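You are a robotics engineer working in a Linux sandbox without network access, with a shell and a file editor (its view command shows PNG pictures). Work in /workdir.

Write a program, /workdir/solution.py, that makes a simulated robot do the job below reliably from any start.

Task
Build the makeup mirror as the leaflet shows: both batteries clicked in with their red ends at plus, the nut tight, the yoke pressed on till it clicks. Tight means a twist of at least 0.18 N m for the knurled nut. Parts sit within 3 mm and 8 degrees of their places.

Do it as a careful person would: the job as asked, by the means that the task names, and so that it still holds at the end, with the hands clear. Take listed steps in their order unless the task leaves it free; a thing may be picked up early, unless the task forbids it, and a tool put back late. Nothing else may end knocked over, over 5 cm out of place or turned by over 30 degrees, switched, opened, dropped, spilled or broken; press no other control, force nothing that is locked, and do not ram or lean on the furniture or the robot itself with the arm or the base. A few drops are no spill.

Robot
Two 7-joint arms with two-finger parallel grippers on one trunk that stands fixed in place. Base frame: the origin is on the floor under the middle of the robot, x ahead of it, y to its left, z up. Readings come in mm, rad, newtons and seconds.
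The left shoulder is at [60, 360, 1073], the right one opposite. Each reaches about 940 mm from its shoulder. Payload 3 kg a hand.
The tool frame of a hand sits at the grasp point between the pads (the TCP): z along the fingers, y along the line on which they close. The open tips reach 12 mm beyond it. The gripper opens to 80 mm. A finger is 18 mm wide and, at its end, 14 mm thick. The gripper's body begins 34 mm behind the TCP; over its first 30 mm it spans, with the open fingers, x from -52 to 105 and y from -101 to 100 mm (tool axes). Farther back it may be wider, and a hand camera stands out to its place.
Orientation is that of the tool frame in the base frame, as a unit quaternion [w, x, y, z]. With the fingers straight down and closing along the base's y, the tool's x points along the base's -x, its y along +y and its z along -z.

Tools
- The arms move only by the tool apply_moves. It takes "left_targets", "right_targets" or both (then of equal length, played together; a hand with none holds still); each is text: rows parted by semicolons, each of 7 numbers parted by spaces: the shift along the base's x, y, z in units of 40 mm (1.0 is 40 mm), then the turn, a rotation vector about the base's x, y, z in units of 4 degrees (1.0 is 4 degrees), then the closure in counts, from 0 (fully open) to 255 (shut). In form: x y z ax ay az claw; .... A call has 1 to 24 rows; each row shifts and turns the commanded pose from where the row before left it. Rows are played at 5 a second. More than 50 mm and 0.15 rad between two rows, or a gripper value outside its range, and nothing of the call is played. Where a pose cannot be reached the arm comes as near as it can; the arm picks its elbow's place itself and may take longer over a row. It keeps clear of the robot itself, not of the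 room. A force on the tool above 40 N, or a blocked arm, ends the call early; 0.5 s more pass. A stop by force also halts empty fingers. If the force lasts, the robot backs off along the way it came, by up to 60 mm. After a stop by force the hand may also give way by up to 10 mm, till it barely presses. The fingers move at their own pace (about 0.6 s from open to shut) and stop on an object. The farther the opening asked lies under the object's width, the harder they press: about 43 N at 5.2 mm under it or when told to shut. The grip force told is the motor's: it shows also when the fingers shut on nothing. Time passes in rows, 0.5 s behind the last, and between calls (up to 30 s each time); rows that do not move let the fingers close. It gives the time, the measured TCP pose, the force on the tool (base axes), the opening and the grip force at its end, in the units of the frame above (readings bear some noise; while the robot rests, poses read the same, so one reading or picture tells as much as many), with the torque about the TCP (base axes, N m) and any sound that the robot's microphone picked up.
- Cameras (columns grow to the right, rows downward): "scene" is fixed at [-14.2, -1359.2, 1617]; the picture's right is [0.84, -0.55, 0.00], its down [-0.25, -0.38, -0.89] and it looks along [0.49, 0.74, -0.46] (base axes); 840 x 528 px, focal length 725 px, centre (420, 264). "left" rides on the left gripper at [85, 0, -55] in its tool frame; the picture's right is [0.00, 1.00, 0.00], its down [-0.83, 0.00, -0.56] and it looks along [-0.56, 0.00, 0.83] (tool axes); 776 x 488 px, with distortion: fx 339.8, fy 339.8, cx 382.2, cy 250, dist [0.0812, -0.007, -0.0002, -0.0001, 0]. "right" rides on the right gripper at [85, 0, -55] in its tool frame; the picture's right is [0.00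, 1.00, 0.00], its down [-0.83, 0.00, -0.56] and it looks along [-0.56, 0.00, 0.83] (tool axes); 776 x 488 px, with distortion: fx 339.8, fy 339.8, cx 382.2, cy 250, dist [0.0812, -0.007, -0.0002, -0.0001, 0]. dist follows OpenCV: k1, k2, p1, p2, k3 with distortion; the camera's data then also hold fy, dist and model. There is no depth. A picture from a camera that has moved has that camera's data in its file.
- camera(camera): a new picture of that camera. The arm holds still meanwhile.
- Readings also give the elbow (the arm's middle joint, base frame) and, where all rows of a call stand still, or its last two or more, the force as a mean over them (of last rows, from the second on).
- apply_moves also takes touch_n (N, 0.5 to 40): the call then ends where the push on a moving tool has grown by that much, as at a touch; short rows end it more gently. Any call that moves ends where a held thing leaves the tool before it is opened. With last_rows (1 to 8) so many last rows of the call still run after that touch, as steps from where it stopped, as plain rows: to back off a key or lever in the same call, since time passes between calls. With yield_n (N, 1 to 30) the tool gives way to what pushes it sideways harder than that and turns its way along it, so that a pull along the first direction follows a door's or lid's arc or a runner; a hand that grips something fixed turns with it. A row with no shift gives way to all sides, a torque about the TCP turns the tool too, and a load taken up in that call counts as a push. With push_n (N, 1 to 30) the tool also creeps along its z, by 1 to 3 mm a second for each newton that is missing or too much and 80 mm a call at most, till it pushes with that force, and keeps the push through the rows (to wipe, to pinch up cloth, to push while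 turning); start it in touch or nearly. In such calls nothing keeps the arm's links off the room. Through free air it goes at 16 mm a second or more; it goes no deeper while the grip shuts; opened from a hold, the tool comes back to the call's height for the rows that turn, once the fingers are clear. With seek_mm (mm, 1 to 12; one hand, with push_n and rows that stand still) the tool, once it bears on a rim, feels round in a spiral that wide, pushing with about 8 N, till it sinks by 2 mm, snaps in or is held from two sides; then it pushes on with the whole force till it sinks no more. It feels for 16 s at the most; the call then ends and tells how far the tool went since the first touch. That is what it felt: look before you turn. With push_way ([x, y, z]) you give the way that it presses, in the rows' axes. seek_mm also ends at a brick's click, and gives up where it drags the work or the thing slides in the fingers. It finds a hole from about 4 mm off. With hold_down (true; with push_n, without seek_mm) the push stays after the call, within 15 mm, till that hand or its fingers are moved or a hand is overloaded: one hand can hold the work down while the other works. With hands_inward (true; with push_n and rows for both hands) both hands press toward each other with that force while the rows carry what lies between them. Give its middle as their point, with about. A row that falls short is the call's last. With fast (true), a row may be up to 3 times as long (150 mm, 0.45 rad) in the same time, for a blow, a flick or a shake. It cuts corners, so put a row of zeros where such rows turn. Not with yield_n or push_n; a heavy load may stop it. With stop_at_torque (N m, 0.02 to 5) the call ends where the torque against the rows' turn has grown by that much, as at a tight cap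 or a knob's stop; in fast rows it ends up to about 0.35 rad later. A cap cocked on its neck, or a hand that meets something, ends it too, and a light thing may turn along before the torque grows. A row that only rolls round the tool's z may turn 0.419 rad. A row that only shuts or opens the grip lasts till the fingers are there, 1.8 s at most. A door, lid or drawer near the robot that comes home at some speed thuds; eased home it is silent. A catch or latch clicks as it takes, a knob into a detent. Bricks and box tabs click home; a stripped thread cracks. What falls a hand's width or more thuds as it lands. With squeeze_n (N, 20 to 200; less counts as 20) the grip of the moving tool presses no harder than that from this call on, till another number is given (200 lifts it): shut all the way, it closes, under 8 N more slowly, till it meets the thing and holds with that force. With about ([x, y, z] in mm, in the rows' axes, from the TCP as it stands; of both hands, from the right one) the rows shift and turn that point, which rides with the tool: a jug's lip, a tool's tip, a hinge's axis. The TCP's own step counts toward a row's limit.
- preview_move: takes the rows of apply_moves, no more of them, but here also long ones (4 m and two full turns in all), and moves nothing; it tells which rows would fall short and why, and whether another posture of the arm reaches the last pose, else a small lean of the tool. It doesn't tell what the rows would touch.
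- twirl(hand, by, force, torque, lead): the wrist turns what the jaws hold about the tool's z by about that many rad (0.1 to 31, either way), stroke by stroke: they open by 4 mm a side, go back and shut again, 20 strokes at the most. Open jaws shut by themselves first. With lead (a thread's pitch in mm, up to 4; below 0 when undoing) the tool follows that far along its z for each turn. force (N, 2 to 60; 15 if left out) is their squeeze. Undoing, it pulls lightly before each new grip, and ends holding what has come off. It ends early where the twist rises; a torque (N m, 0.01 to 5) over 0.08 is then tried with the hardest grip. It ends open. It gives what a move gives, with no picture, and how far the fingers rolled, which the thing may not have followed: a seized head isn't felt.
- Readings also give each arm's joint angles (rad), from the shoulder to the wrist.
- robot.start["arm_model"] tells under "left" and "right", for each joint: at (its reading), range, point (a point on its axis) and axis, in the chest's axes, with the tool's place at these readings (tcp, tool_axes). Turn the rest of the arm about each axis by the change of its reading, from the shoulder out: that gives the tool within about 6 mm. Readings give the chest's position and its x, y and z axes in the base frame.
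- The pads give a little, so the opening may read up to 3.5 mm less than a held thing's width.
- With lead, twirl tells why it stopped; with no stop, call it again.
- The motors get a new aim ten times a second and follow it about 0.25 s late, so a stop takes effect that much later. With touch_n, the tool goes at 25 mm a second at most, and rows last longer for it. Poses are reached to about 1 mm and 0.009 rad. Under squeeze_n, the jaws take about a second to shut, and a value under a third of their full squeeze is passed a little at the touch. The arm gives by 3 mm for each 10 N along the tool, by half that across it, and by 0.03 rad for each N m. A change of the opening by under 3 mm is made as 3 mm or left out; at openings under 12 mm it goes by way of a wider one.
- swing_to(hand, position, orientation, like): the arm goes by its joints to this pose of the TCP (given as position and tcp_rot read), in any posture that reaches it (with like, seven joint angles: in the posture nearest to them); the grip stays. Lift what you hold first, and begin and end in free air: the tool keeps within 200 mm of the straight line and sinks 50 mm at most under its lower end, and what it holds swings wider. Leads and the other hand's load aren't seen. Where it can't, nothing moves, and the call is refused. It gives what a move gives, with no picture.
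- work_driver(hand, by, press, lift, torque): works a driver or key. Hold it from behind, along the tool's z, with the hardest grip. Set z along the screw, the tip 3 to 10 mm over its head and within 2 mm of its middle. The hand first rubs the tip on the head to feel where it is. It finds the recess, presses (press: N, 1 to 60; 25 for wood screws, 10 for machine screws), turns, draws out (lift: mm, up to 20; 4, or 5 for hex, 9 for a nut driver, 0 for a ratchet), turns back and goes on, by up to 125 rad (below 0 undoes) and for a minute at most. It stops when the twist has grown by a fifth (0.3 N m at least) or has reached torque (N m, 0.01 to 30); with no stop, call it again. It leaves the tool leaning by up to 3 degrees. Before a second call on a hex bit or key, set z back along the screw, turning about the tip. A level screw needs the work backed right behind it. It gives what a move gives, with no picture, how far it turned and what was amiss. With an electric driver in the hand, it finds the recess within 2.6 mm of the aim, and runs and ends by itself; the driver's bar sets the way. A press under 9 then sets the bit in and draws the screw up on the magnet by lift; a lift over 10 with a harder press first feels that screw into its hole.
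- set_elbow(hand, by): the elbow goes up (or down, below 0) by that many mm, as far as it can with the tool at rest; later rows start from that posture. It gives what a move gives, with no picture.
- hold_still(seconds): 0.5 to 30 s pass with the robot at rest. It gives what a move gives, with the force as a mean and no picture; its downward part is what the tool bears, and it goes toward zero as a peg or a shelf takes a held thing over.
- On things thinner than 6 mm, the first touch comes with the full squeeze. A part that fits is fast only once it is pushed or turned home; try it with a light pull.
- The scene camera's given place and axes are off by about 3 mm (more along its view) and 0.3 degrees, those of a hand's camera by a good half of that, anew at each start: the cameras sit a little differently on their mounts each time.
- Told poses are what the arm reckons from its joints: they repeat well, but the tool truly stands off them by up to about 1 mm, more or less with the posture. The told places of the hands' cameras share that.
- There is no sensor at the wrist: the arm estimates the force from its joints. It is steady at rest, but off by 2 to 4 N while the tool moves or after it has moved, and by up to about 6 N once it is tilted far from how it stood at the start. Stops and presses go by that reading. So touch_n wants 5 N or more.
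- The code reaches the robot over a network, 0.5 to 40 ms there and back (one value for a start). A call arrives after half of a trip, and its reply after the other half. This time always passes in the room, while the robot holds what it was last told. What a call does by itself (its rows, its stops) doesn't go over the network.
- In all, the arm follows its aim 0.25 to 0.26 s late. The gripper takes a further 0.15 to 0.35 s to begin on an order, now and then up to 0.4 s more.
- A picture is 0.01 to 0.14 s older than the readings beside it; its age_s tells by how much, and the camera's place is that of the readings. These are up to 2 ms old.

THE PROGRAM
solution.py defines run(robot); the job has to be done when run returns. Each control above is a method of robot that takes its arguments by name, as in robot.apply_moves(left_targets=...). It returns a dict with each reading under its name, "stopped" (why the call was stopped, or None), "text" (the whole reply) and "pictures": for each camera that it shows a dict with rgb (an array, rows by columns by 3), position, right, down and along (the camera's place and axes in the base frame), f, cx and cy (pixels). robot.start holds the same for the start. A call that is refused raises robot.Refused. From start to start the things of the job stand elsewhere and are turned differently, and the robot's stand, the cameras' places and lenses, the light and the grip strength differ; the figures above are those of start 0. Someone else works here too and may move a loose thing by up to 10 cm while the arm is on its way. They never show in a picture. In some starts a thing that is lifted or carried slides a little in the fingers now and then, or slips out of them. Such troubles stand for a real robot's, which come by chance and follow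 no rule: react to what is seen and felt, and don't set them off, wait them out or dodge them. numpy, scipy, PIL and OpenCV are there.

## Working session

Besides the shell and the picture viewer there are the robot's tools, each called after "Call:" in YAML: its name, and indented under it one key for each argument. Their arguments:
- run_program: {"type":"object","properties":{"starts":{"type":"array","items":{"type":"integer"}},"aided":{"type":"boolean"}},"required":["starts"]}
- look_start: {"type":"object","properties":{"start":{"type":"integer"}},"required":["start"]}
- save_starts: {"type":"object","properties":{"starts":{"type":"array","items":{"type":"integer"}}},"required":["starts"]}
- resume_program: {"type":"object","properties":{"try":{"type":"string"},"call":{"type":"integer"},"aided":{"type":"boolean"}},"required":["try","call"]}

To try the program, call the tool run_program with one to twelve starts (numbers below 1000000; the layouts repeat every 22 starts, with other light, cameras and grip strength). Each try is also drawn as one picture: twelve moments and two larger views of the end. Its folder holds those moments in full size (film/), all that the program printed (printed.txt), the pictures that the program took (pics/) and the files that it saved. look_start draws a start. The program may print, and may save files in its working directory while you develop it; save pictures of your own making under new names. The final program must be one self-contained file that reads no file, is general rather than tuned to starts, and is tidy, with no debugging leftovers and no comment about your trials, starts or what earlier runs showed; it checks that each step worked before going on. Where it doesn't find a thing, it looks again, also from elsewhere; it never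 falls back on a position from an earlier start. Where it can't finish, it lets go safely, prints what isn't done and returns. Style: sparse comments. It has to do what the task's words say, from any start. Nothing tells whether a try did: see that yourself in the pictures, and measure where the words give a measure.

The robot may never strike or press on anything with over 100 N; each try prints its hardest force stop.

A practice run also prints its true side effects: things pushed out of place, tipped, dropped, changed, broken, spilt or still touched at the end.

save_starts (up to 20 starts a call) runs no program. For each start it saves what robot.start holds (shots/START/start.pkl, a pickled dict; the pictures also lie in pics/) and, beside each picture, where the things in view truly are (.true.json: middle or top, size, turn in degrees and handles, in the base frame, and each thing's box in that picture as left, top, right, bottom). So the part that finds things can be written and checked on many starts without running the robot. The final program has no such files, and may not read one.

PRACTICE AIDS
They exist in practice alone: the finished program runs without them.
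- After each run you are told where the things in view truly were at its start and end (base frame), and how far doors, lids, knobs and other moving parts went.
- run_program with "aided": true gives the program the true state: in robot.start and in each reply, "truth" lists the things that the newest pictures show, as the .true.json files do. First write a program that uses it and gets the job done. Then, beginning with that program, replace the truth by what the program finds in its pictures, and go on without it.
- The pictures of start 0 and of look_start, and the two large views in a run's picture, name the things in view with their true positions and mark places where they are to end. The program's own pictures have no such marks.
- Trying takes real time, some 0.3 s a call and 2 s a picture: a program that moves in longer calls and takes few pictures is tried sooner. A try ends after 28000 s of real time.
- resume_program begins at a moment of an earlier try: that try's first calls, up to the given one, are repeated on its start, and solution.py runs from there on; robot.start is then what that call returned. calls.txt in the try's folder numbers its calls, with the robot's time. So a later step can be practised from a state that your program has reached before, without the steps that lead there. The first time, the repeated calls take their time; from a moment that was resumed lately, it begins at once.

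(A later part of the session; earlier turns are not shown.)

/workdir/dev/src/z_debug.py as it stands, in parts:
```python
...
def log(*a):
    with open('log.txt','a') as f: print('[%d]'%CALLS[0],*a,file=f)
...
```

Call:
run_program:
  starts: [0,5,6,7]
  aided: true

```text
start 0: the program ran to its end; ended at 609 s after 319 calls; force stops 0; side effects: none; picture: runs/026_start0/film.png
truly, at the start (base frame, mm): mirror base middle [769.0, -129.0, 794.0], turned 3.0 degrees; battery cover middle [863.0, 87.0, 759.0], turned 119.0 degrees; column middle [647.0, -167.0, 752.0], turned -60.0 degrees; mirror head middle [913.0, -521.0, 813.0], turned -76.0 degrees; battery middle [648.0, 5.0, 755.0], turned -93.0 degrees; battery middle [692.0, 3.0, 755.0], turned 87.0 degrees; knurled nut middle [702.0, 102.0, 746.0], turned 33.0 degrees; yoke middle [637.0, -433.0, 797.0], turned -58.0 degrees; battery rest middle [670.0, 4.0, 746.0], turned -93.0 degrees; yoke rest middle [637.0, -433.0, 752.0], turned -58.0 degrees
truly, at the end (base frame, mm): mirror base middle [773.0, -129.0, 794.0], turned -7.0 degrees; battery cover middle [773.0, -129.0, 775.0], turned 98.0 degrees; column middle [773.0, -129.0, 807.0], turned -67.0 degrees; mirror head middle [774.0, -130.0, 919.0], turned -8.0 degrees; knurled nut middle [773.0, -129.0, 826.0], turned -48.0 degrees; yoke middle [773.0, -129.0, 880.0], turned -8.0 degrees; yoke rest middle [637.0, -434.0, 752.0], turned -63.0 degrees
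the cover: the cover is not where it was
the mirror head: the head rest is not where it was
The mirror is built.

start 5: the program ran to its end; ended at 491 s after 252 calls; force stops 0; side effects: none; picture: runs/026_start5/film.png
truly, at the start (base frame, mm): mirror base middle [666.0, -227.0, 794.0], turned -177.0 degrees; battery cover middle [837.0, -140.0, 759.0], turned -176.0 degrees; column middle [763.0, -1.0, 752.0], turned 67.0 degrees; mirror head middle [953.0, -515.0, 813.0], turned -89.0 degrees; battery middle [596.0, -61.0, 755.0], turned -86.0 degrees; battery middle [640.0, -57.0, 755.0], turned 94.0 degrees; knurled nut middle [753.0, 88.0, 746.0], turned -50.0 degrees; yoke middle [733.0, -456.0, 797.0], turned -106.0 degrees; yoke rest middle [733.0, -456.0, 752.0], turned -106.0 degrees; battery rest middle [618.0, -59.0, 746.0], turned -86.0 degrees
truly, at the end (base frame, mm): mirror base middle [665.0, -226.0, 794.0], turned 174.0 degrees; battery cover middle [666.0, -226.0, 775.0], turned 126.0 degrees; column middle [665.0, -226.0, 807.0], turned -31.0 degrees; mirror head middle [665.0, -226.0, 919.0], turned -8.0 degrees; battery middle [662.0, -253.0, 767.0], turned 174.0 degrees; battery middle [668.0, -199.0, 767.0], turned 175.0 degrees; knurled nut middle [665.0, -226.0, 826.0], turned 161.0 degrees; yoke middle [665.0, -226.0, 880.0], turned -8.0 degrees; yoke rest middle [732.0, -453.0, 752.0], turned -102.0 degrees
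The mirror is built.

start 6: the program ran to its end; ended at 589 s after 326 calls; force stops 0; side effects: none; picture: runs/026_start6/film.png
truly, at the start (base frame, mm): mirror base middle [791.0, -170.0, 794.0], turned 149.0 degrees; battery cover middle [853.0, 37.0, 759.0], turned 128.0 degrees; column middle [664.0, 167.0, 752.0], turned -121.0 degrees; mirror head middle [960.0, -403.0, 813.0], turned -62.0 degrees; battery middle [620.0, 74.0, 755.0], turned -82.0 degrees; battery middle [664.0, 81.0, 755.0], turned 98.0 degrees; knurled nut middle [654.0, 258.0, 746.0], turned -157.0 degrees; yoke middle [625.0, -434.0, 797.0], turned -86.0 degrees; battery rest middle [642.0, 78.0, 746.0], turned -82.0 degrees
truly, at the end (base frame, mm): mirror base middle [777.0, -170.0, 794.0], turned 161.0 degrees; battery cover middle [778.0, -170.0, 775.0], turned 170.0 degrees; column middle [777.0, -170.0, 807.0], turned -148.0 degrees; mirror head middle [778.0, -171.0, 919.0], turned -19.0 degrees; battery middle [768.0, -196.0, 767.0], turned 161.0 degrees; battery middle [786.0, -145.0, 767.0], turned 159.0 degrees; knurled nut middle [777.0, -170.0, 826.0], turned 94.0 degrees; yoke middle [777.0, -170.0, 880.0], turned -19.0 degrees; yoke rest middle [625.0, -433.0, 752.0], turned -92.0 degrees
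the second battery: stopped in row 15 (right hand): the held thing left the tool; the comm
the mirror head: the head rest is not where it was
the mirror head: the base is not where it was
The mirror is built.

start 7: the program ran to its end; ended at 505 s after 283 calls; force stops 3, the hardest at 43 N; side effects: none; picture: runs/026_start7/film.png
truly, at the start (base frame, mm): mirror base middle [783.0, -191.0, 794.0], turned -130.0 degrees; battery cover middle [680.0, 264.0, 759.0], turned 67.0 degrees; column middle [785.0, 50.0, 752.0], turned 140.0 degrees; mirror head middle [837.0, -406.0, 813.0], turned -69.0 degrees; battery middle [663.0, 19.0, 755.0], turned -53.0 degrees; battery middle [698.0, 45.0, 755.0], turned 127.0 degrees; knurled nut middle [548.0, 128.0, 746.0], turned 151.0 degrees; yoke middle [582.0, -273.0, 797.0], turned -78.0 degrees; yoke rest middle [582.0, -273.0, 752.0], turned -78.0 degrees; battery rest middle [680.0, 32.0, 746.0], turned -53.0 degrees; mirror leaflet middle [967.0, 179.0, 873.0], turned -100.0 degrees
truly, at the end (base frame, mm): mirror base middle [706.0, -114.0, 794.0], turned -155.0 degrees; battery cover middle [705.0, -113.0, 775.0], turned -58.0 degrees; column middle [706.0, -113.0, 807.0], turned 50.0 degrees; mirror head middle [706.0, -114.0, 919.0], turned 24.0 degrees; battery middle [717.0, -138.0, 767.0], turned -156.0 degrees; battery middle [695.0, -89.0, 767.0], turned -155.0 degrees; knurled nut middle [706.0, -114.0, 826.0], turned 107.0 degrees; yoke middle [706.0, -114.0, 880.0], turned -156.0 degrees; yoke rest middle [579.0, -275.0, 752.0], turned -77.0 degrees
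the first battery: the base is not where it was
The mirror is built.
```

```bash
cd /workdir; cat dev/sm dev/lg; dev/lg 026_start0 '===== the yoke' 230
```

```text
#!/bin/bash
# sm RUN : per-start summary
for d in /workdir/runs/$1*; do echo "== $(basename $d)"; grep -E "${2:-TROUBLE|Traceback|Error|poor|real time|click|left to go|seat |wall|base goes|confirm|turn 0}" $d/log.txt | grep -v " mv " | sed -E 's/ \([0-9. -]+\) [-0-9.]+ err/ err/' | cut -c1-110 | tr '\n' ';' | sed 's/;\[/; [/g'; echo; done
#!/bin/bash
# lg RUN [from-pattern] : compact log
d=$(ls -d /workdir/runs/$1*|head -1)
sed -n "/${2:-.}/,\$p" $d/log.txt | sed -E "s/ \(right hand\)| \(left hand\)//; s/the force on the tool changed by as much as was asked.*/touch/; s/(look .).*(\|[^|]*)$/\1 ..\2/; s/push_way=\[0, 0, -1\]//" | cut -c1-${3:-170}
[263] ===== the yoke
[263] plan right head inf False
[263] plan right head 8.8 yaw 103 tilt 40
[263] rest goes by 30 0
[263] way 0 930.0 18
[266]   mv r t510 49 (849.3 -463.0 796.1) y-167 e (-1.1 0.6 -2.0) 0.2 F (0.6 -0.8 -0.7) Tz 0.02 w79.5  
[267] look r head (913 -521 813) y-76 t0
[267] measure 0.53 head rest (915.5 -522.7 812.9) -76.3 [([913.0, -521.0, 779.0], -76.0, 0)]
[268]   mv r t511 5 (871.0 -462.8 782.5) y-166 e (-0.3 0.2 0.2) 0.4 F (-0.7 -1.5 -1.8) Tz -0.04 w26.7  
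[269]   mv r t513 7 (886.6 -459.0 769.9) y-167 e (0.0 0.3 -0.1) 0.5 F (-0.7 -0.7 -1.9) Tz -0.02 w26.7 touch_n=10 
[270]   mv r t515 2 (886.6 -459.4 769.9) y-166 e (0.0 -0.4 0.0) 0.4 F (0.2 0.4 -1.6) Tz -0.07 w16.2  
[271]   mv r t517 7 (855.3 -450.2 770.9) y-167 e (-0.2 0.1 0.4) 0.3 F (1.7 0.0 -1.3) Tz 0.19 w16.2  
[272]   mv r t519 2 (855.3 -450.1 771.0) y-167 e (0.0 0.1 0.1) 0.1 F (0.7 0.7 -1.3) Tz 0.05 w27.3  
[273]   mv r t521 7 (820.2 -459.3 797.8) y-167 e (-0.5 -1.3 -0.9) 0.0 F (-0.6 0.1 -1.5) Tz -0.15 w27.3  
[274]   mv r t523 2 (820.8 -458.0 798.0) y-167 e (0.6 1.3 0.2) 0.1 F (-0.9 -0.4 -1.6) Tz -0.15 w80.1  
[275] look r head (890 -514 813) y-77 t0
[275] measure 0.21 head rest (887.9 -515.5 813.1) -76.8 [([890.0, -513.0, 779.0], -77.0, 0)]
[275] TROUBLE the mirror head the head rest is not where it was
[277]   mv r t526 2 (820.8 -458.0 798.0) y-167 e (-0.1 0.0 0.0) 0.1 F (-1.0 -0.4 -1.6) Tz -0.14 w80.1  
[278]   mv r t527 5 (820.7 -458.6 828.3) y-167 e (-0.1 -0.6 0.3) 0.0 F (0.0 -0.3 -0.9) Tz -0.22 w80.1  
[278] way 0 905.0 47
[280]   mv r t534 27 (801.5 -500.4 958.8) y-11 e (-1.3 -0.0 -0.1) 0.4 F (-0.1 -1.2 -1.2) Tz -0.18 w80.1  
[281] look r 
[281] way 0 905.0 59
[282]   mv r t537 10 (755.2 -705.0 982.6) y49 e (0.7 1.1 0.9) 0.3 F (-1.3 -1.4 -1.1) Tz -0.25 w80.1  
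[283] look r 
[283] sightings head 0.71 (889.7 -513.3 812.3) z1.0 0.12 (885.6 -500.6 812.2) z1.0 0.06 (861.3 -477.8 813.2) z1.0
[283] way 0 905.0 60
[284]   mv r t545 18 (844.8 -393.0 968.1) y-70 e (-0.7 -0.8 -0.4) 0.0 F (0.2 0.8 -1.8) Tz 0.05 w80.1  
[285] look r 
[285] confirm 0.77 0.77
[285] note head (890.6 -513.3 811.4) 102.7 err (0.6 0.7 -1.6) yaw -0.3
[285] plan right head 13.1 yaw 103 tilt 50
[285] way 0 905.0 31
[286]   mv r t550 24 (883.7 -482.4 917.6) y103 e (-0.6 1.3 0.3) 0.1 F (0.5 0.3 -2.5) Tz 0.16 w80.1  
[287] look r head (890 -514 813) y-77 t0
[287] measure 0.82 head (889.7 -516.7 811.7) 102.8 err (-0.3 -2.7 -1.3) yaw -0.2
[288]   mv r t552 5 (884.0 -487.7 869.3) y103 e (0.7 -0.6 -0.0) 0.2 F (0.2 0.7 -0.6) Tz 0.13 w80.1  
[289] look r head (890 -514 813) y-77 t0
[289] measure 0.80 head (890.0 -516.0 812.9) 102.9 err (-0.0 -2.0 -0.1) yaw -0.1
[290]   mv r t554 2 (883.8 -487.8 869.2) y103 e (-0.2 -0.1 -0.1) 0.1 F (0.1 0.6 -0.6) Tz 0.14 w50.1  
[291]   mv r t556 7 (883.4 -486.6 847.1) y103 e (-0.1 -0.2 -0.2) 0.3 F (1.5 0.8 -0.3) Tz -0.13 w50.1 touch_n=10 
[292]   mv r t557 2 (883.4 -486.5 847.1) y103 e (0.0 0.1 0.0) 0.0 F (1.6 0.8 -0.2) Tz -0.12 w15.9  
[293]   mv r t558 5 (883.8 -486.2 872.7) y103 e (0.4 0.3 0.6) 0.1 F (0.2 0.7 -3.2) Tz -0.01 w15.9  
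[294] look r head (890 -514 838) y-77 t0
[294] hold head 0.70 0.70 (-0.8 -0.2 -0.8 -0.2 0.1 -0.2) (-0.9 -0.2 -0.8 -0.2 0.2 -0.2)
[294] held head (890.1 -515.9 838.8) 103.3 err (0.1 -1.9 0.8) yaw 0.3
[294] way 0 1030.0 29
[295]   mv r t564 21 (745.5 -126.9 995.9) y172 e (-0.3 1.1 0.2) 0.3 F (-0.2 -1.0 -3.5) Tz 0.10 w15.9  
[296] look r ..|yoke (773 -129 880) y-8 t0
[296] hold head 0.75 0.75 (-0.8 -0.1 -0.6 -0.3 0.3 -0.3) (-0.8 -0.1 -0.6 -0.3 0.3 -0.3)
[296] held head (775.9 -132.2 962.2) 172.7 err (1.9 -2.2 0.2) yaw 0.7
[296] measure 0.99 base (775.2 -130.9 740.6) -7.3 err (1.9 -2.0 1.1) yaw -0.3
[297]   mv r t565 1 (745.1 -128.0 995.2) y173 e (0.0 -0.3 -0.9) 0.3 F (-0.7 -0.3 -3.6) Tz 0.02 w15.9  
[298]   mv r t566 1 (744.5 -128.1 982.3) y172 e (-0.6 -0.4 0.2) 0.4 F (0.4 -0.4 -2.8) Tz 0.14 w15.9 touch_n=10 
[299]   mv r t567 1 (745.8 -127.3 973.4) y173 e (0.7 0.4 -0.7) 0.5 F (0.2 -0.4 -3.2) Tz 0.00 w15.9 touch_n=10 
[300]   mv r t567 1 (745.3 -128.2 974.1) y173 e (0.2 -0.5 0.0) 0.4 F (0.4 0.0 -3.5) Tz -0.02 w15.9 touch_n=10 
[301]   mv r t570 11 (744.7 -126.1 953.7) y172 e (-0.6 2.1 4.6) 0.4 F (0.5 2.7 -0.9) Tz 0.02 w15.9 touch_n=8 ['stopped in row 11: touch
[301] left to go -0.4
[302]   mv r t572 2 (745.3 -128.0 953.8) y172 e (0.6 -1.9 0.1) 0.3 F (0.4 0.4 -1.1) Tz 0.08 w45.9  
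[303]   mv r t573 5 (745.2 -128.1 998.3) y172 e (-0.1 -0.1 -0.5) 0.0 F (-0.6 -0.8 -2.9) Tz 0.08 w45.9  
[304]   mv r t575 2 (745.2 -128.1 998.4) y172 e (0.0 0.0 0.1) 0.0 F (-0.6 -0.8 -3.0) Tz 0.06 w80.1  
[305] look r ..|yoke (773 -129 880) y-8 t0
[305] measure 0.50 base (775.5 -131.2 741.5) -6.4 err (2.2 -2.4 2.0) yaw 0.6
[305] seat head 0.76 (-0.6 -0.7 -0.8 0.7 -0.1 -0.9)
[305] note head (775.3 -131.5 919.7) 172.7 err (1.3 -1.5 0.7) yaw 0.7
[305] ===== the mirror head
[305] way 0 1080.0 19
[308]   mv r t590 60 (826.8 -458.9 796.1) y-167 e (-1.4 -1.7 -0.2) 0.1 F (-0.9 -1.6 -0.5) Tz 0.12 w80.1  
[309] look r 
[309] measure 0.72 head rest (892.1 -514.5 813.1) 103.1 [([889.0, -513.0, 779.0], -77.0, 0)]
[310]   mv r t591 5 (849.2 -454.3 782.6) y-167 e (0.6 0.0 0.3) 0.3 F (-1.1 -2.4 -2.4) Tz 0.21 w27.0  
[311]   mv r t593 6 (863.6 -450.6 770.2) y-167 e (-0.3 0.1 0.2) 0.3 F (-0.9 -1.4 -1.2) Tz 0.18 w27.0 touch_n=10 
[312]   mv r t594 2 (863.4 -450.7 769.7) y-167 e (-0.2 -0.1 -0.5) 0.4 F (-0.9 -0.4 -1.2) Tz -0.02 w16.8  
[313]   mv r t596 5 (885.2 -456.1 770.4) y-167 e (0.2 -0.3 -0.1) 0.3 F (-1.0 -0.4 -2.2) Tz -0.04 w16.8  
[314]   mv r t597 2 (885.4 -455.5 771.0) y-167 e (0.2 0.6 0.6) 0.5 F (-0.1 -0.5 -2.2) Tz 0.07 w26.7  
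[315]   mv r t599 7 (851.1 -464.0 799.2) y-167 e (0.0 -0.7 0.2) 0.1 F (0.7 -0.2 -2.6) Tz -0.07 w26.7  
[316]   mv r t601 2 (851.2 -463.8 799.2) y-167 e (0.1 0.2 0.0) 0.0 F (0.8 -0.3 -2.5) Tz -0.07 w80.1  
[317] look r 
[317] measure 0.71 head rest (912.6 -521.3 813.2) 102.5 [([910.0, -520.0, 779.0], -78.0, 0)]
[317] note head rest (912.6 -521.3 813.2) 102.5 [([910.0, -520.0, 779.0], -78.0, 0)]
[317] ===== putting the head's rest back
[317] way 0 905.0 20
[319]   mv r t609 29 (499.8 -478.4 1119.8) y-0 e (-0.2 1.6 -0.2) 0.1 F (1.1 0.2 -1.6) Tz -0.10 w80.1  
[319] real time 740
```

View /workdir/runs/026_start0/film.png

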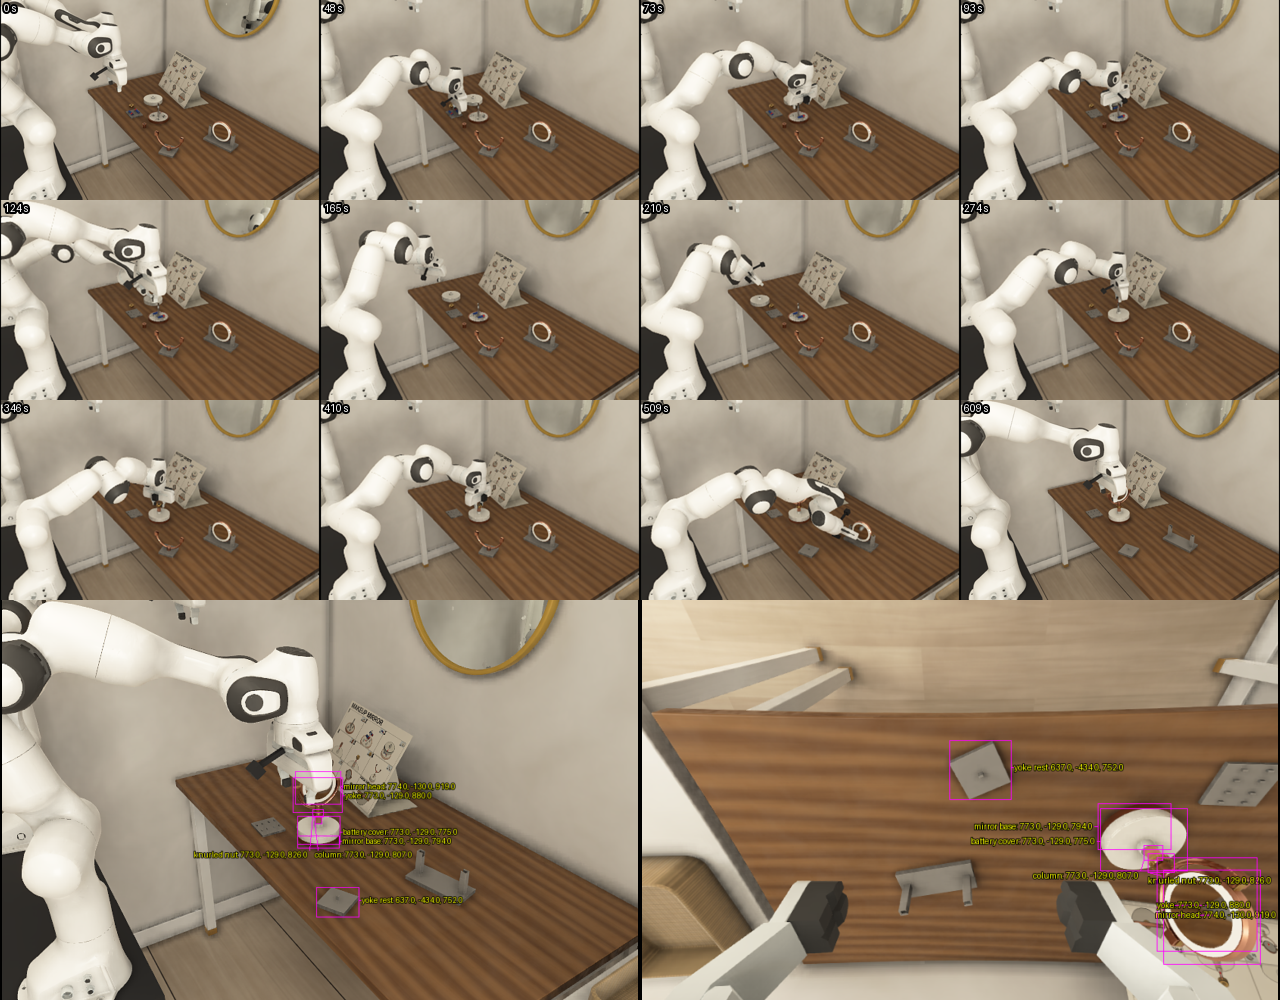

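```bash
cd /workdir; dev/sm 026 'TROUBLE|Traceback|Error|poor|real time|click|left to go|nut rel|nut height|turned|rest goes'; dev/lg 026_start6 '===== the first battery' 200 | head -70
```

```text
== 026_start0
[30] click True height 1.1; [54] click True height 0.1; [81] TROUBLE the cover the cover is not where it was; [126] left to go 54.2; [129] left to go -0.4; [148] left to go 50.9; [151] left to go -0.1; [172] left to go -0.4; [178] nut rel 28 base 3.0; [183] turned 280 to 88.6; [188] turned 280 to 87.3; [194] turned 280 to 85.9; [199] turned 280 to 84.6; [204] turned 280 to 83.2; [209] turned 280 to 81.8; [217] turned 280 to 80.5; [224] turned 240 to 80.0; [229] turned 1 to 80.0; [232] nut rel 41 base -7.0; [232] nut height 79.8 tight True; [252] left to go 2.1; [259] click True height 1.6; [263] rest goes by 30 0; [275] TROUBLE the mirror head the head rest is not where it was; [301] left to go -0.4; [319] real time 740;
== 026_start5
[30] click True height 1.1; [55] click True height 0.1; [73] left to go 55.2; [76] left to go 0.4; [95] left to go -1.5; [114] left to go -0.0; [120] nut rel 1 base -177.0; [125] turned 280 to 88.6; [130] turned 280 to 87.3; [136] turned 280 to 85.9; [141] turned 280 to 84.6; [146] turned 280 to 83.2; [151] turned 280 to 81.8; [158] turned 280 to 80.5; [165] turned 235 to 80.0; [170] turned 1 to 80.0; [173] nut rel 14 base 176.0; [173] nut height 79.7 tight True; [193] left to go 17.4; [196] left to go 3.6; [203] click True height 1.6; [207] rest goes by 105 0; [228] way poor 16; [235] left to go 0.1; [252] real time 649;
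== 026_start6
[49] click True height 0.8; [62] TROUBLE the second battery stopped in row 15 (right hand): the held thing left the tool; the commanded po; [93] click True height 0.4; [116] left to go 53.7; [119] left to go -1.4; [138] left to go -1.5; [159] left to go -1.0; [165] nut rel 56 base 165.0; [170] turned 280 to 88.6; [175] turned 280 to 87.3; [180] turned 280 to 85.9; [185] turned 280 to 84.6; [191] turned 280 to 83.2; [197] turned 280 to 81.8; [204] turned 280 to 80.5; [210] turned 208 to 80.0; [215] turned 13 to 80.0; [218] nut rel 67 base 154.0; [218] nut height 79.7 tight True; [238] left to go 2.0; [245] click True height 1.4; [249] rest goes by 45 0; [260] TROUBLE the mirror head the head rest is not where it was; [287] left to go 19.0; [290] left to go 14.1; [295] TROUBLE the mirror head the base is not where it was; [326] real time 734;
== 026_start7
[31] click True height 1.5; [34] TROUBLE the first battery the base is not where it was; [80] click False height 0.8; [104] click True height 0.3; [124] left to go 0.3; [143] left to go 36.0; [146] left to go -2.2; [165] left to go -1.0; [171] nut rel 85 base -137.0; [178] turned 280 to 88.6; [183] turned 281 to 87.3; [188] turned 280 to 85.9; [193] turned 280 to 84.5; [198] turned 280 to 83.2; [203] turned 280 to 81.8; [210] turned 279 to 80.5; [216] turned 139 to 80.0; [221] turned 84 to 80.0; [226] turned 28 to 80.0; [229] nut rel 98 base -155.0; [229] nut height 79.5 tight True; [249] left to go 0.6; [256] click True height 0.8; [277] left to go -1.0; [283] real time 639;
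[52] ===== the first battery
[52] plan right battery 1 9.9 yaw 8 tilt 0
[52] way 0 905.0 45
[53]   mv r t98 19 (618.6 74.9 836.6) y9 e (-1.1 0.7 -0.1) 0.3 F (-0.2 -0.7 1.6) Tz -0.09 w79.9  
[54] look r ..|battery (620 74 755) y-82 t9
[54] measure 0.89 battery 1 (620.0 74.6 754.5) -81.3 err (-0.0 0.6 -0.5) yaw 0.7
[55]   mv r t99 5 (620.6 74.4 788.8) y9 e (0.6 -0.2 0.1) 0.3 F (-1.3 -0.7 2.3) Tz -0.03 w79.9  
[56] look r ..|battery (620 74 755) y-82 t9
[56] measure 0.81 battery 1 (620.8 74.7 754.0) -81.3 err (0.8 0.7 -1.0) yaw 0.7
[57]   mv r t100 2 (620.6 74.3 788.7) y9 e (0.0 -0.1 -0.1) 0.0 F (-1.2 -0.6 2.2) Tz -0.04 w66.0  
[58]   mv r t102 7 (620.6 75.1 766.7) y9 e (-0.2 0.4 0.0) 0.3 F (-1.0 -1.5 0.3) Tz 0.13 w66.0 touch_n=10 
[59]   mv r t104 2 (620.6 75.2 766.5) y9 e (0.0 0.1 -0.2) 0.6 F (-0.8 -1.1 1.2) Tz -0.09 w49.3  
[60]   mv r t105 5 (620.3 74.8 791.6) y9 e (-0.3 -0.4 0.1) 0.1 F (-0.5 -1.3 -0.2) Tz -0.12 w49.3  
[61] look r ..|battery (620 75 780) y-82 t9
[61] hold battery 0.90 0.90 (-0.2 0.0 -0.2 -0.2 -0.0 0.5) (-0.2 0.0 -0.2 -0.1 -0.0 0.7)
[61] held battery (620.3 75.0 779.4) -81.9 err (0.3 0.0 -0.6) yaw 0.1
[61] way 0 905.0 46
[62]   mv r t109 27 (708.3 -83.4 904.9) y-56 e (-64.5 117.7 87.7) 48.7 F (0.1 -0.3 -0.3) Tz 0.02 w39.4  ['heard: thud', 'stopped in row 15: the held thing left the tool; the commanded pose is now the 
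[62] TROUBLE the second battery stopped in row 15: the held thing left the tool; the commanded pose is now the measured one
[64]   mv r t112 2 (708.1 -83.2 905.1) y-56 e (0.0 0.1 0.0) 0.0 F (-0.3 -0.8 -0.4) Tz 0.07 w49.0  
[65]   mv r t114 2 (708.1 -83.2 905.1) y-56 e (0.0 0.0 0.0) 0.0 F (-0.2 -0.7 -0.4) Tz 0.07 w62.9  
[66]   mv r t115 5 (707.9 -83.4 934.9) y-56 e (-0.2 -0.2 -0.2) 0.2 F (-0.5 -1.6 0.2) Tz -0.05 w62.9  
[66] way 0 905.0 84
[67]   mv r t118 13 (661.5 -102.9 982.7) y23 e (-0.3 0.1 0.9) 0.3 F (0.5 0.0 -0.3) Tz -0.08 w79.9  
[68] look r 
[68] way 0 905.0 88
[69]   mv r t121 10 (699.4 -173.9 968.5) y83 e (0.4 -0.0 -0.6) 0.3 F (-0.9 0.2 1.0) Tz -0.16 w79.9  
[70] look r 
[70] sightings battery 0.86 (717.2 -79.2 746.3) z1.0 0.47 (716.7 -85.1 754.8) z1.0 0.29 (786.5 -148.6 771.0) z1.0 0.26 (716.1 -90.3 762.8) z1.0 0.19 (707.5 -82.7 771.0) z1.0
[70] way 0 905.0 84
[71]   mv r t126 19 (689.9 -62.5 883.6) y-37 e (-0.1 -0.7 0.3) 0.3 F (-0.4 -1.3 0.4) Tz 0.03 w79.9  
[72] look r ..|battery (717 -79 747) y-144 t142
[72] confirm 0.70 0.69
[72] note battery 1 (717.2 -79.5 746.7) -144.0 err (0.2 -0.5 -0.3) yaw 0.0
[72] plan right battery 1 6.7 yaw -54 tilt 0
[72] way 0 905.0 84
[73]   mv r t129 11 (716.9 -78.7 823.9) y-54 e (-0.3 0.8 -0.8) 0.2 F (-0.6 -0.2 1.1) Tz -0.03 w79.9  
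[74] look r ..|battery (788 -144 767) y164 t34
[74] measure 0.82 battery 1 (718.7 -78.6 747.3) -144.3 err (1.7 0.4 0.3) yaw -0.3
[75]   mv r t131 5 (719.3 -79.2 777.0) y-54 e (0.6 -0.6 0.3) 0.2 F (0.0 -0.8 0.8) Tz 0.03 w79.9  
[76] look r ..|battery (788 -144 767) y164 t34
[76] measure 0.73 battery 1 (718.4 -78.4 747.3) -143.7 err (1.4 0.6 0.3) yaw 0.3
[77]   mv r t132 2 (719.0 -79.3 776.6) y-54 e (-0.3 -0.1 -0.4) 0.1 F (0.0 -1.0 0.5) Tz 0.01 w66.0  
[78]   mv r t134 7 (718.3 -78.4 755.0) y-54 e (-0.1 -0.0 0.3) 0.4 F (1.3 -1.0 0.9) Tz 0.03 w66.0 touch_n=10 
[79]   mv r t136 2 (718.3 -78.3 755.1) y-54 e (0.0 0.1 0.1) 0.1 F (1.2 -1.0 1.0) Tz 0.04 w49.6  
[80]   mv r t138 5 (718.2 -78.4 779.7) y-54 e (-0.1 -0.1 -0.4) 0.1 F (0.2 -0.6 -0.1) Tz -0.01 w49.6  
[81] look r ..|battery (788 -144 767) y164 t34
[81] hold battery 0.83 0.84 (1.0 0.4 0.6 -0.3 0.0 -1.2) (1.4 0.5 0.3 -0.6 0.0 -1.5)
[81] held battery (719.0 -77.3 771.7) -142.7 err (1.0 0.7 -0.3) yaw 1.3
[81] way 0 880.0 19
[82]   mv r t142 18 (772.8 -200.7 811.9) y-106 e (0.3 -0.4 -0.8) 0.2 F (0.3 -1.2 1.1) Tz -0.04 w49.6  
[83] look r ..|battery (788 -144 767) y164 t34
[83] hold battery 0.61 0.62 (0.4 0.3 1.1 0.0 0.0 -0.5) (0.7 0.4 0.9 -0.1 0.0 -0.8)
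[83] held battery (775.0 -199.9 803.9) 164.2 err (2.0 -0.9 -0.1) yaw 0.2
[83] measure 0.73 base (782.6 -171.2 740.5) 164.8 err (1.5 -0.4 1.0) yaw -0.2
[84]   mv r t143 1 (774.2 -198.5 813.8) y-106 e (-0.4 0.6 0.2) 0.3 F (-0.4 -1.7 0.0) Tz -0.08 w49.6  
[85]   mv r t144 1 (774.9 -199.5 799.5) y-106 e (0.3 -0.4 -0.1) 0.2 F (-0.9 0.2 0.4) Tz 0.00 w49.6 touch_n=10 
[86]   mv r t145 1 (774.6 -198.9 792.3) y-106 e (-0.0 0.2 0.7) 0.5 F (0.4 -1.1 0.7) Tz -0.01 w49.6 touch_n=10 
[87]   mv r t147 9 (774.7 -198.9 785.5) y-106 e (0.1 0.0 7.2) 0.0 F (0.1 -0.8 0.5) Tz -0.05 w49.6 touch_n=6 ['stopped in row 7: touch
[88]   mv r t148 2 (774.8 -198.9 785.6) y-106 e (0.1 0.0 0.1) 0.0 F (0.4 -1.1 0.6) Tz -0.05 w57.5  
[89]   mv r t148 1 (774.6 -198.7 795.5) y-106 e (-0.2 0.2 -0.1) 0.0 F (0.6 -0.6 -0.2) Tz 0.03 w57.5  
[90]   mv r t149 1 (775.2 -199.6 797.3) y-105 e (0.3 -0.2 0.1) 0.1 F (0.6 0.2 0.0) Tz -0.09 w57.5  
[91]   mv r t151 2 (775.2 -199.6 797.4) y-105 e (0.0 0.0 0.1) 0.0 F (0.7 0.3 -0.1) Tz -0.09 w0.0  
[92]   mv r t152 9 (775.8 -199.1 793.3) y-105 e (0.6 0.5 9.9) 0.0 F (1.1 -0.5 0.7) Tz -0.13 w0.0 touch_n=6 ['stopped in row 6: touch
[93]   mv r t157 21 (776.4 -199.8 786.6) y-105 e (0.6 -0.7 15.3) 0.2 F (0.8 -1.0 2.8) Tz -0.05 w0.0 touch_n=24 ['heard: snap', 'stopped in row 20: touch
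[93] click True height 0.4
[94]   mv r t158 1 (774.7 -199.7 800.2) y-105 e (-1.7 0.1 -1.4) 0.5 F (-0.3 -1.7 -0.2) Tz -0.09 w0.0  
[95]   mv r t159 5 (775.3 -199.3 851.6) y-105 e (0.6 0.4 1.4) 0.1 F (-1.2 -1.6 0.2) Tz -0.20 w79.9  
[96] look r ..|battery (788 -144 767) y164 t34
[96] measure 0.80 base (782.7 -171.0 740.3) 164.7 err (1.6 -0.2 0.8) yaw -0.3
```

```bash
cd /workdir; dev/lg 026_start6 '===== the yoke' 200 | grep -v ' way ' | head -90
```

```text
[249] ===== the yoke
[249] plan right head inf False
[249] plan right head inf False
[249] plan right head inf False
[249] plan right head inf False
[249] plan right head inf False
[249] plan right head inf False
[249] plan right head 8.9 yaw 118 tilt 40
[249] rest goes by 45 0
[251]   mv r t462 46 (886.7 -363.2 802.2) y-153 e (-0.1 -0.1 0.5) 0.2 F (-0.1 -0.9 2.4) Tz 0.10 w79.9  
[252] look r head (960 -403 813) y-62 t0
[252] measure 0.49 head rest (961.3 -404.4 812.3) 118.2 [([960.0, -403.0, 779.0], -62.0, 0)]
[253]   mv r t464 5 (904.6 -357.2 783.8) y-152 e (-0.5 -0.4 -0.3) 0.3 F (-0.8 -2.0 0.8) Tz -0.09 w26.9  
[254]   mv r t466 7 (917.7 -350.1 769.2) y-152 e (0.1 0.1 -0.8) 0.1 F (-1.0 -1.4 -1.0) Tz 0.05 w26.9 touch_n=10 
[255]   mv r t467 2 (917.6 -349.7 770.1) y-152 e (-0.1 0.4 0.9) 0.2 F (-1.1 -1.0 0.4) Tz 0.03 w16.7  
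[256]   mv r t469 8 (870.6 -346.2 770.0) y-152 e (0.6 -0.0 -0.5) 0.3 F (0.1 -0.3 1.0) Tz -0.04 w16.7  
[257]   mv r t470 2 (870.7 -346.1 771.1) y-152 e (0.1 0.1 1.1) 0.0 F (0.7 -0.8 0.8) Tz -0.06 w26.9  
[258]   mv r t472 7 (842.2 -361.6 801.8) y-152 e (-0.3 -0.6 -1.0) 0.0 F (0.4 -0.7 -2.0) Tz -0.16 w26.9  
[259]   mv r t474 2 (842.2 -361.7 802.0) y-153 e (0.0 -0.1 0.2) 0.1 F (0.4 -0.8 -2.0) Tz -0.09 w79.9  
[260] look r head (921 -396 813) y-60 t0
[260] measure 0.23 head rest (913.1 -402.6 813.9) 118.0 [([921.0, -396.0, 779.0], -60.0, 0)]
[260] TROUBLE the mirror head the head rest is not where it was
[262]   mv r t476 2 (842.2 -361.7 802.0) y-152 e (0.0 0.0 0.0) 0.1 F (0.4 -0.8 -2.1) Tz -0.08 w79.9  
[263]   mv r t478 5 (841.9 -361.4 831.9) y-153 e (-0.3 0.3 -0.1) 0.2 F (0.1 -1.6 -0.6) Tz -0.12 w79.9  
[265]   mv r t484 26 (846.1 -399.2 960.3) y-3 e (0.1 -0.4 0.1) 0.3 F (-0.5 -0.6 0.2) Tz -0.06 w79.9  
[266] look r head (921 -396 813) y-60 t0
[266] sightings head 0.80 (920.7 -396.3 813.1) z1.0 0.11 (905.4 -378.5 812.9) z1.0 0.07 (887.2 -370.1 812.7) z1.0 0.03 (947.7 -241.6 918.9) z1.0 0.03 (960.8 -225.3 918.8) z1.0
[267]   mv r t488 10 (860.2 -281.6 970.9) y-62 e (0.7 -0.0 0.4) 0.4 F (-0.8 -1.7 0.8) Tz 0.20 w79.9  
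[268] look r yoke (782 -172 880) y-25 t0
[268] confirm 0.80 0.80
[268] note head (921.8 -396.4 812.1) 120.0 err (0.8 -0.4 -0.9) yaw -0.0
[268] plan right head 10.3 yaw -60 tilt 40
[269]   mv r t490 6 (906.5 -370.0 920.3) y-60 e (-0.4 0.1 2.2) 0.4 F (-0.9 -2.6 1.4) Tz 0.14 w79.9  
[270] look r head (921 -396 813) y-60 t0
[270] measure 0.84 head (922.8 -397.3 812.6) 119.9 err (1.8 -1.3 -0.4) yaw -0.1
[271]   mv r t492 5 (908.0 -371.5 868.5) y-60 e (0.1 -0.5 -1.6) 0.3 F (-1.0 -0.7 1.6) Tz 0.19 w79.9  
[272] look r head (921 -396 813) y-60 t0
[272] measure 0.56 head (922.4 -397.0 812.8) 119.9 err (1.4 -1.0 -0.2) yaw -0.1
[273]   mv r t493 2 (908.0 -371.3 868.6) y-60 e (0.0 0.2 0.1) 0.6 F (-0.6 -1.0 1.2) Tz 0.10 w49.6  
[274]   mv r t495 7 (907.3 -370.5 847.8) y-60 e (-0.2 0.2 -0.3) 0.3 F (0.8 -0.7 1.3) Tz 0.02 w49.6 touch_n=10 
[275]   mv r t497 2 (907.3 -370.3 847.9) y-60 e (0.0 0.2 0.1) 0.0 F (0.9 -0.9 1.2) Tz 0.01 w16.0  
[276]   mv r t498 5 (906.9 -370.8 872.9) y-60 e (-0.4 -0.5 0.0) 0.0 F (-0.1 -0.4 -0.1) Tz -0.06 w15.6  
[277] look r head (922 -395 815) y-60 t0
[277] hold head 0.29 0.36 (0.1 0.4 0.7 1.4 1.2 0.3) (-1.7 -1.1 1.4 -1.2 3.3 0.9)
[277] held head (923.1 -396.8 837.6) 119.9 err (1.1 -1.8 22.6) yaw -0.1
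[278]   mv r t502 16 (756.2 -160.5 997.2) y-26 e (0.6 0.7 0.4) 0.2 F (-0.4 -1.7 -0.5) Tz 0.14 w15.6  
[279] look r ..|yoke (782 -172 880) y-25 t0
[279] hold head 0.30 0.42 (-1.0 0.4 -1.2 2.9 -2.4 0.3) (-1.0 -1.1 10.9 0.3 12.7 1.3)
[279] held head (782.8 -174.4 948.5) 153.1 err (2.8 -2.4 11.5) yaw -1.9
[279] measure 0.82 base (783.4 -172.6 740.7) 155.0 err (1.4 -0.5 1.2) yaw 1.0
[280]   mv r t504 6 (747.7 -155.4 1003.0) y-24 e (-0.0 -1.0 0.3) 0.2 F (-0.5 -1.2 -0.1) Tz 0.05 w15.6  
[281] look r ..|yoke (782 -172 880) y-25 t0
[281] hold head 0.50 0.53 (0.2 0.1 2.8 1.4 2.7 0.3) (0.8 0.4 4.3 1.5 1.9 -0.0)
[281] held head (783.0 -174.2 958.0) 153.5 err (-0.0 -3.2 8.0) yaw -2.5
[281] measure 0.86 base (784.6 -173.4 740.9) 154.9 err (2.6 -1.2 1.4) yaw 0.9
[282]   mv r t505 1 (747.0 -154.2 1003.9) y-22 e (0.0 0.3 -0.7) 0.1 F (-0.1 -1.9 -0.1) Tz 0.07 w15.6  
[283]   mv r t506 1 (746.8 -154.4 990.7) y-22 e (-0.2 0.1 0.1) 0.1 F (-0.7 -1.1 0.1) Tz 0.15 w15.6 touch_n=10 
[284]   mv r t507 1 (747.3 -154.8 984.7) y-22 e (0.3 -0.3 2.1) 0.2 F (0.4 -2.0 5.1) Tz 0.18 w15.6 touch_n=10 
[285]   mv r t508 1 (747.2 -155.1 983.4) y-23 e (0.2 -0.6 0.8) 0.6 F (1.5 -2.2 7.4) Tz 0.15 w15.6 touch_n=10 
[286]   mv r t508 1 (746.8 -153.6 983.2) y-22 e (-0.2 0.9 0.6) 0.3 F (1.7 -2.7 5.6) Tz 0.09 w15.6 touch_n=10 
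[287]   mv r t510 11 (748.6 -154.8 981.6) y-22 e (1.8 -1.2 24.0) 0.2 F (3.0 -2.1 0.4) Tz 0.15 w15.6 touch_n=8 ['stopped in row 4: touch
[287] left to go 19.0
[288] look r ..|yoke (782 -172 880) y-25 t0
[288] hold head 0.29 0.43 (0.4 -0.4 -2.2 0.1 2.0 0.4) (2.3 0.9 8.2 0.3 10.8 -1.1)
[288] held head (784.6 -170.6 928.8) 156.8 err (1.6 -1.6 1.8) yaw -1.2
[289]   mv r t527 3 (749.3 -161.5 976.9) y-19 e (0.7 -6.7 -4.7) 4.2 F (-4.6 1.4 6.9) Tz 0.14 w15.6 push_n=10 seek_mm=6  ['the right tool went since the first touch: [1.4, -6.6, -4.4]']
[290]   mv r t528 9 (748.4 -161.0 976.7) y-19 e (-0.9 0.5 19.1) 0.2 F (-0.9 -0.8 1.2) Tz 0.05 w15.6 touch_n=8 ['stopped in row 4: touch
[290] left to go 14.1
[291] look r ..|yoke (777 -170 880) y-19 t0
[291] hold head 0.46 0.48 (1.0 -0.0 -0.0 -0.2 4.2 0.1) (4.2 0.0 -1.3 0.0 1.1 0.1)
[291] held head (778.7 -172.0 919.1) 160.1 err (0.7 -1.0 0.1) yaw -0.9
[292]   mv r t530 2 (749.1 -161.6 976.6) y-19 e (0.7 -0.6 -0.1) 0.0 F (-0.6 -0.8 1.5) Tz 0.02 w45.6  
[293]   mv r t531 5 (748.9 -161.1 1021.1) y-19 e (-0.2 0.5 -0.5) 0.2 F (-0.9 -1.6 -0.1) Tz 0.06 w45.6  
[294]   mv r t533 2 (748.9 -161.1 1021.1) y-19 e (0.0 0.0 0.0) 0.2 F (-1.0 -1.5 -0.2) Tz 0.06 w79.6  
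[295] look r ..|yoke (777 -170 880) y-19 t0
[295] measure 0.31 base (783.2 -176.8 740.8) 154.8 err (6.1 -6.7 1.3) yaw -6.2
[295] TROUBLE the mirror head the base is not where it was
[297]   mv r t535 2 (748.9 -161.1 1021.1) y-19 e (0.0 0.0 0.0) 0.0 F (-0.9 -1.5 -0.2) Tz 0.07 w79.6  
[298]   mv r t538 10 (676.4 -202.8 960.9) y15 e (0.3 -0.2 0.7) 0.2 F (0.5 -0.3 0.1) Tz -0.10 w79.6  
[299] look r ..|yoke (777 -170 880) y-19 t0
[300]   mv r t540 10 (760.5 -262.5 968.3) y75 e (-0.4 0.6 -0.8) 0.3 F (-1.3 -0.3 -0.1) Tz 0.05 w79.6  
[301] look r ..|yoke (777 -170 880) y-19 t0
[301] sightings cover 0.55 (777.6 -171.0 755.6) z1.0 0.07 (759.3 -195.5 756.2) z1.0 0.04 (742.0 -182.0 755.9) z1.0
[302]   mv r t546 24 (685.7 -80.8 914.1) y-46 e (0.4 -1.4 -0.0) 0.4 F (0.3 -1.0 1.3) Tz 0.14 w79.6  
[303] look r ..|yoke (777 -170 880) y-19 t0
[303] confirm 0.55 0.53
[303] note base (778.1 -170.7 739.8) -8.4 err (1.1 -0.8 0.3) yaw 10.6
[304]   mv r t549 11 (759.4 -177.0 1058.0) y15 e (-0.1 -0.2 0.1) 0.3 F (-1.1 -0.7 0.1) Tz -0.07 w79.6  
[305] look r head (778 -171 919) y-19 t0
[305] measure 0.42 base (777.1 -171.6 740.5) -8.1 err (0.0 -1.5 1.0) yaw 10.9
```

```bash
cd /workdir; grep -H "\] hold " runs/02[3-6]*/log.txt | python3 -c "
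import sys,re
for l in sys.stdin:
    v=[float(x) for x in re.findall(r'-?\d+\.\d+',l.split('hold')[1])]
    if len(v)>=14 and (max(map(abs,v[2:5]))>3 or v[0]<0.45 or v[1]>v[0]+.08): print(l.strip().replace('runs/','').replace('/log.txt',''))
"
```

```text
025_start5:[44] hold battery 0.55 0.65 (0.4 -0.4 -0.0 0.6 0.0 0.7) (2.5 -0.7 -1.4 1.6 0.0 2.0)
025_start8:[232] hold yoke 0.54 0.63 (-0.1 0.3 -0.0 0.1 1.2 -1.4) (2.4 0.3 -1.5 -0.1 2.1 -1.4)
026_start5:[189] hold yoke 0.36 0.62 (-0.3 0.0 -1.0 -0.1 -2.6 0.7) (3.6 -0.1 -3.8 -0.5 2.9 0.2)
026_start6:[277] hold head 0.29 0.36 (0.1 0.4 0.7 1.4 1.2 0.3) (-1.7 -1.1 1.4 -1.2 3.3 0.9)
026_start6:[279] hold head 0.30 0.42 (-1.0 0.4 -1.2 2.9 -2.4 0.3) (-1.0 -1.1 10.9 0.3 12.7 1.3)
026_start6:[288] hold head 0.29 0.43 (0.4 -0.4 -2.2 0.1 2.0 0.4) (2.3 0.9 8.2 0.3 10.8 -1.1)
```

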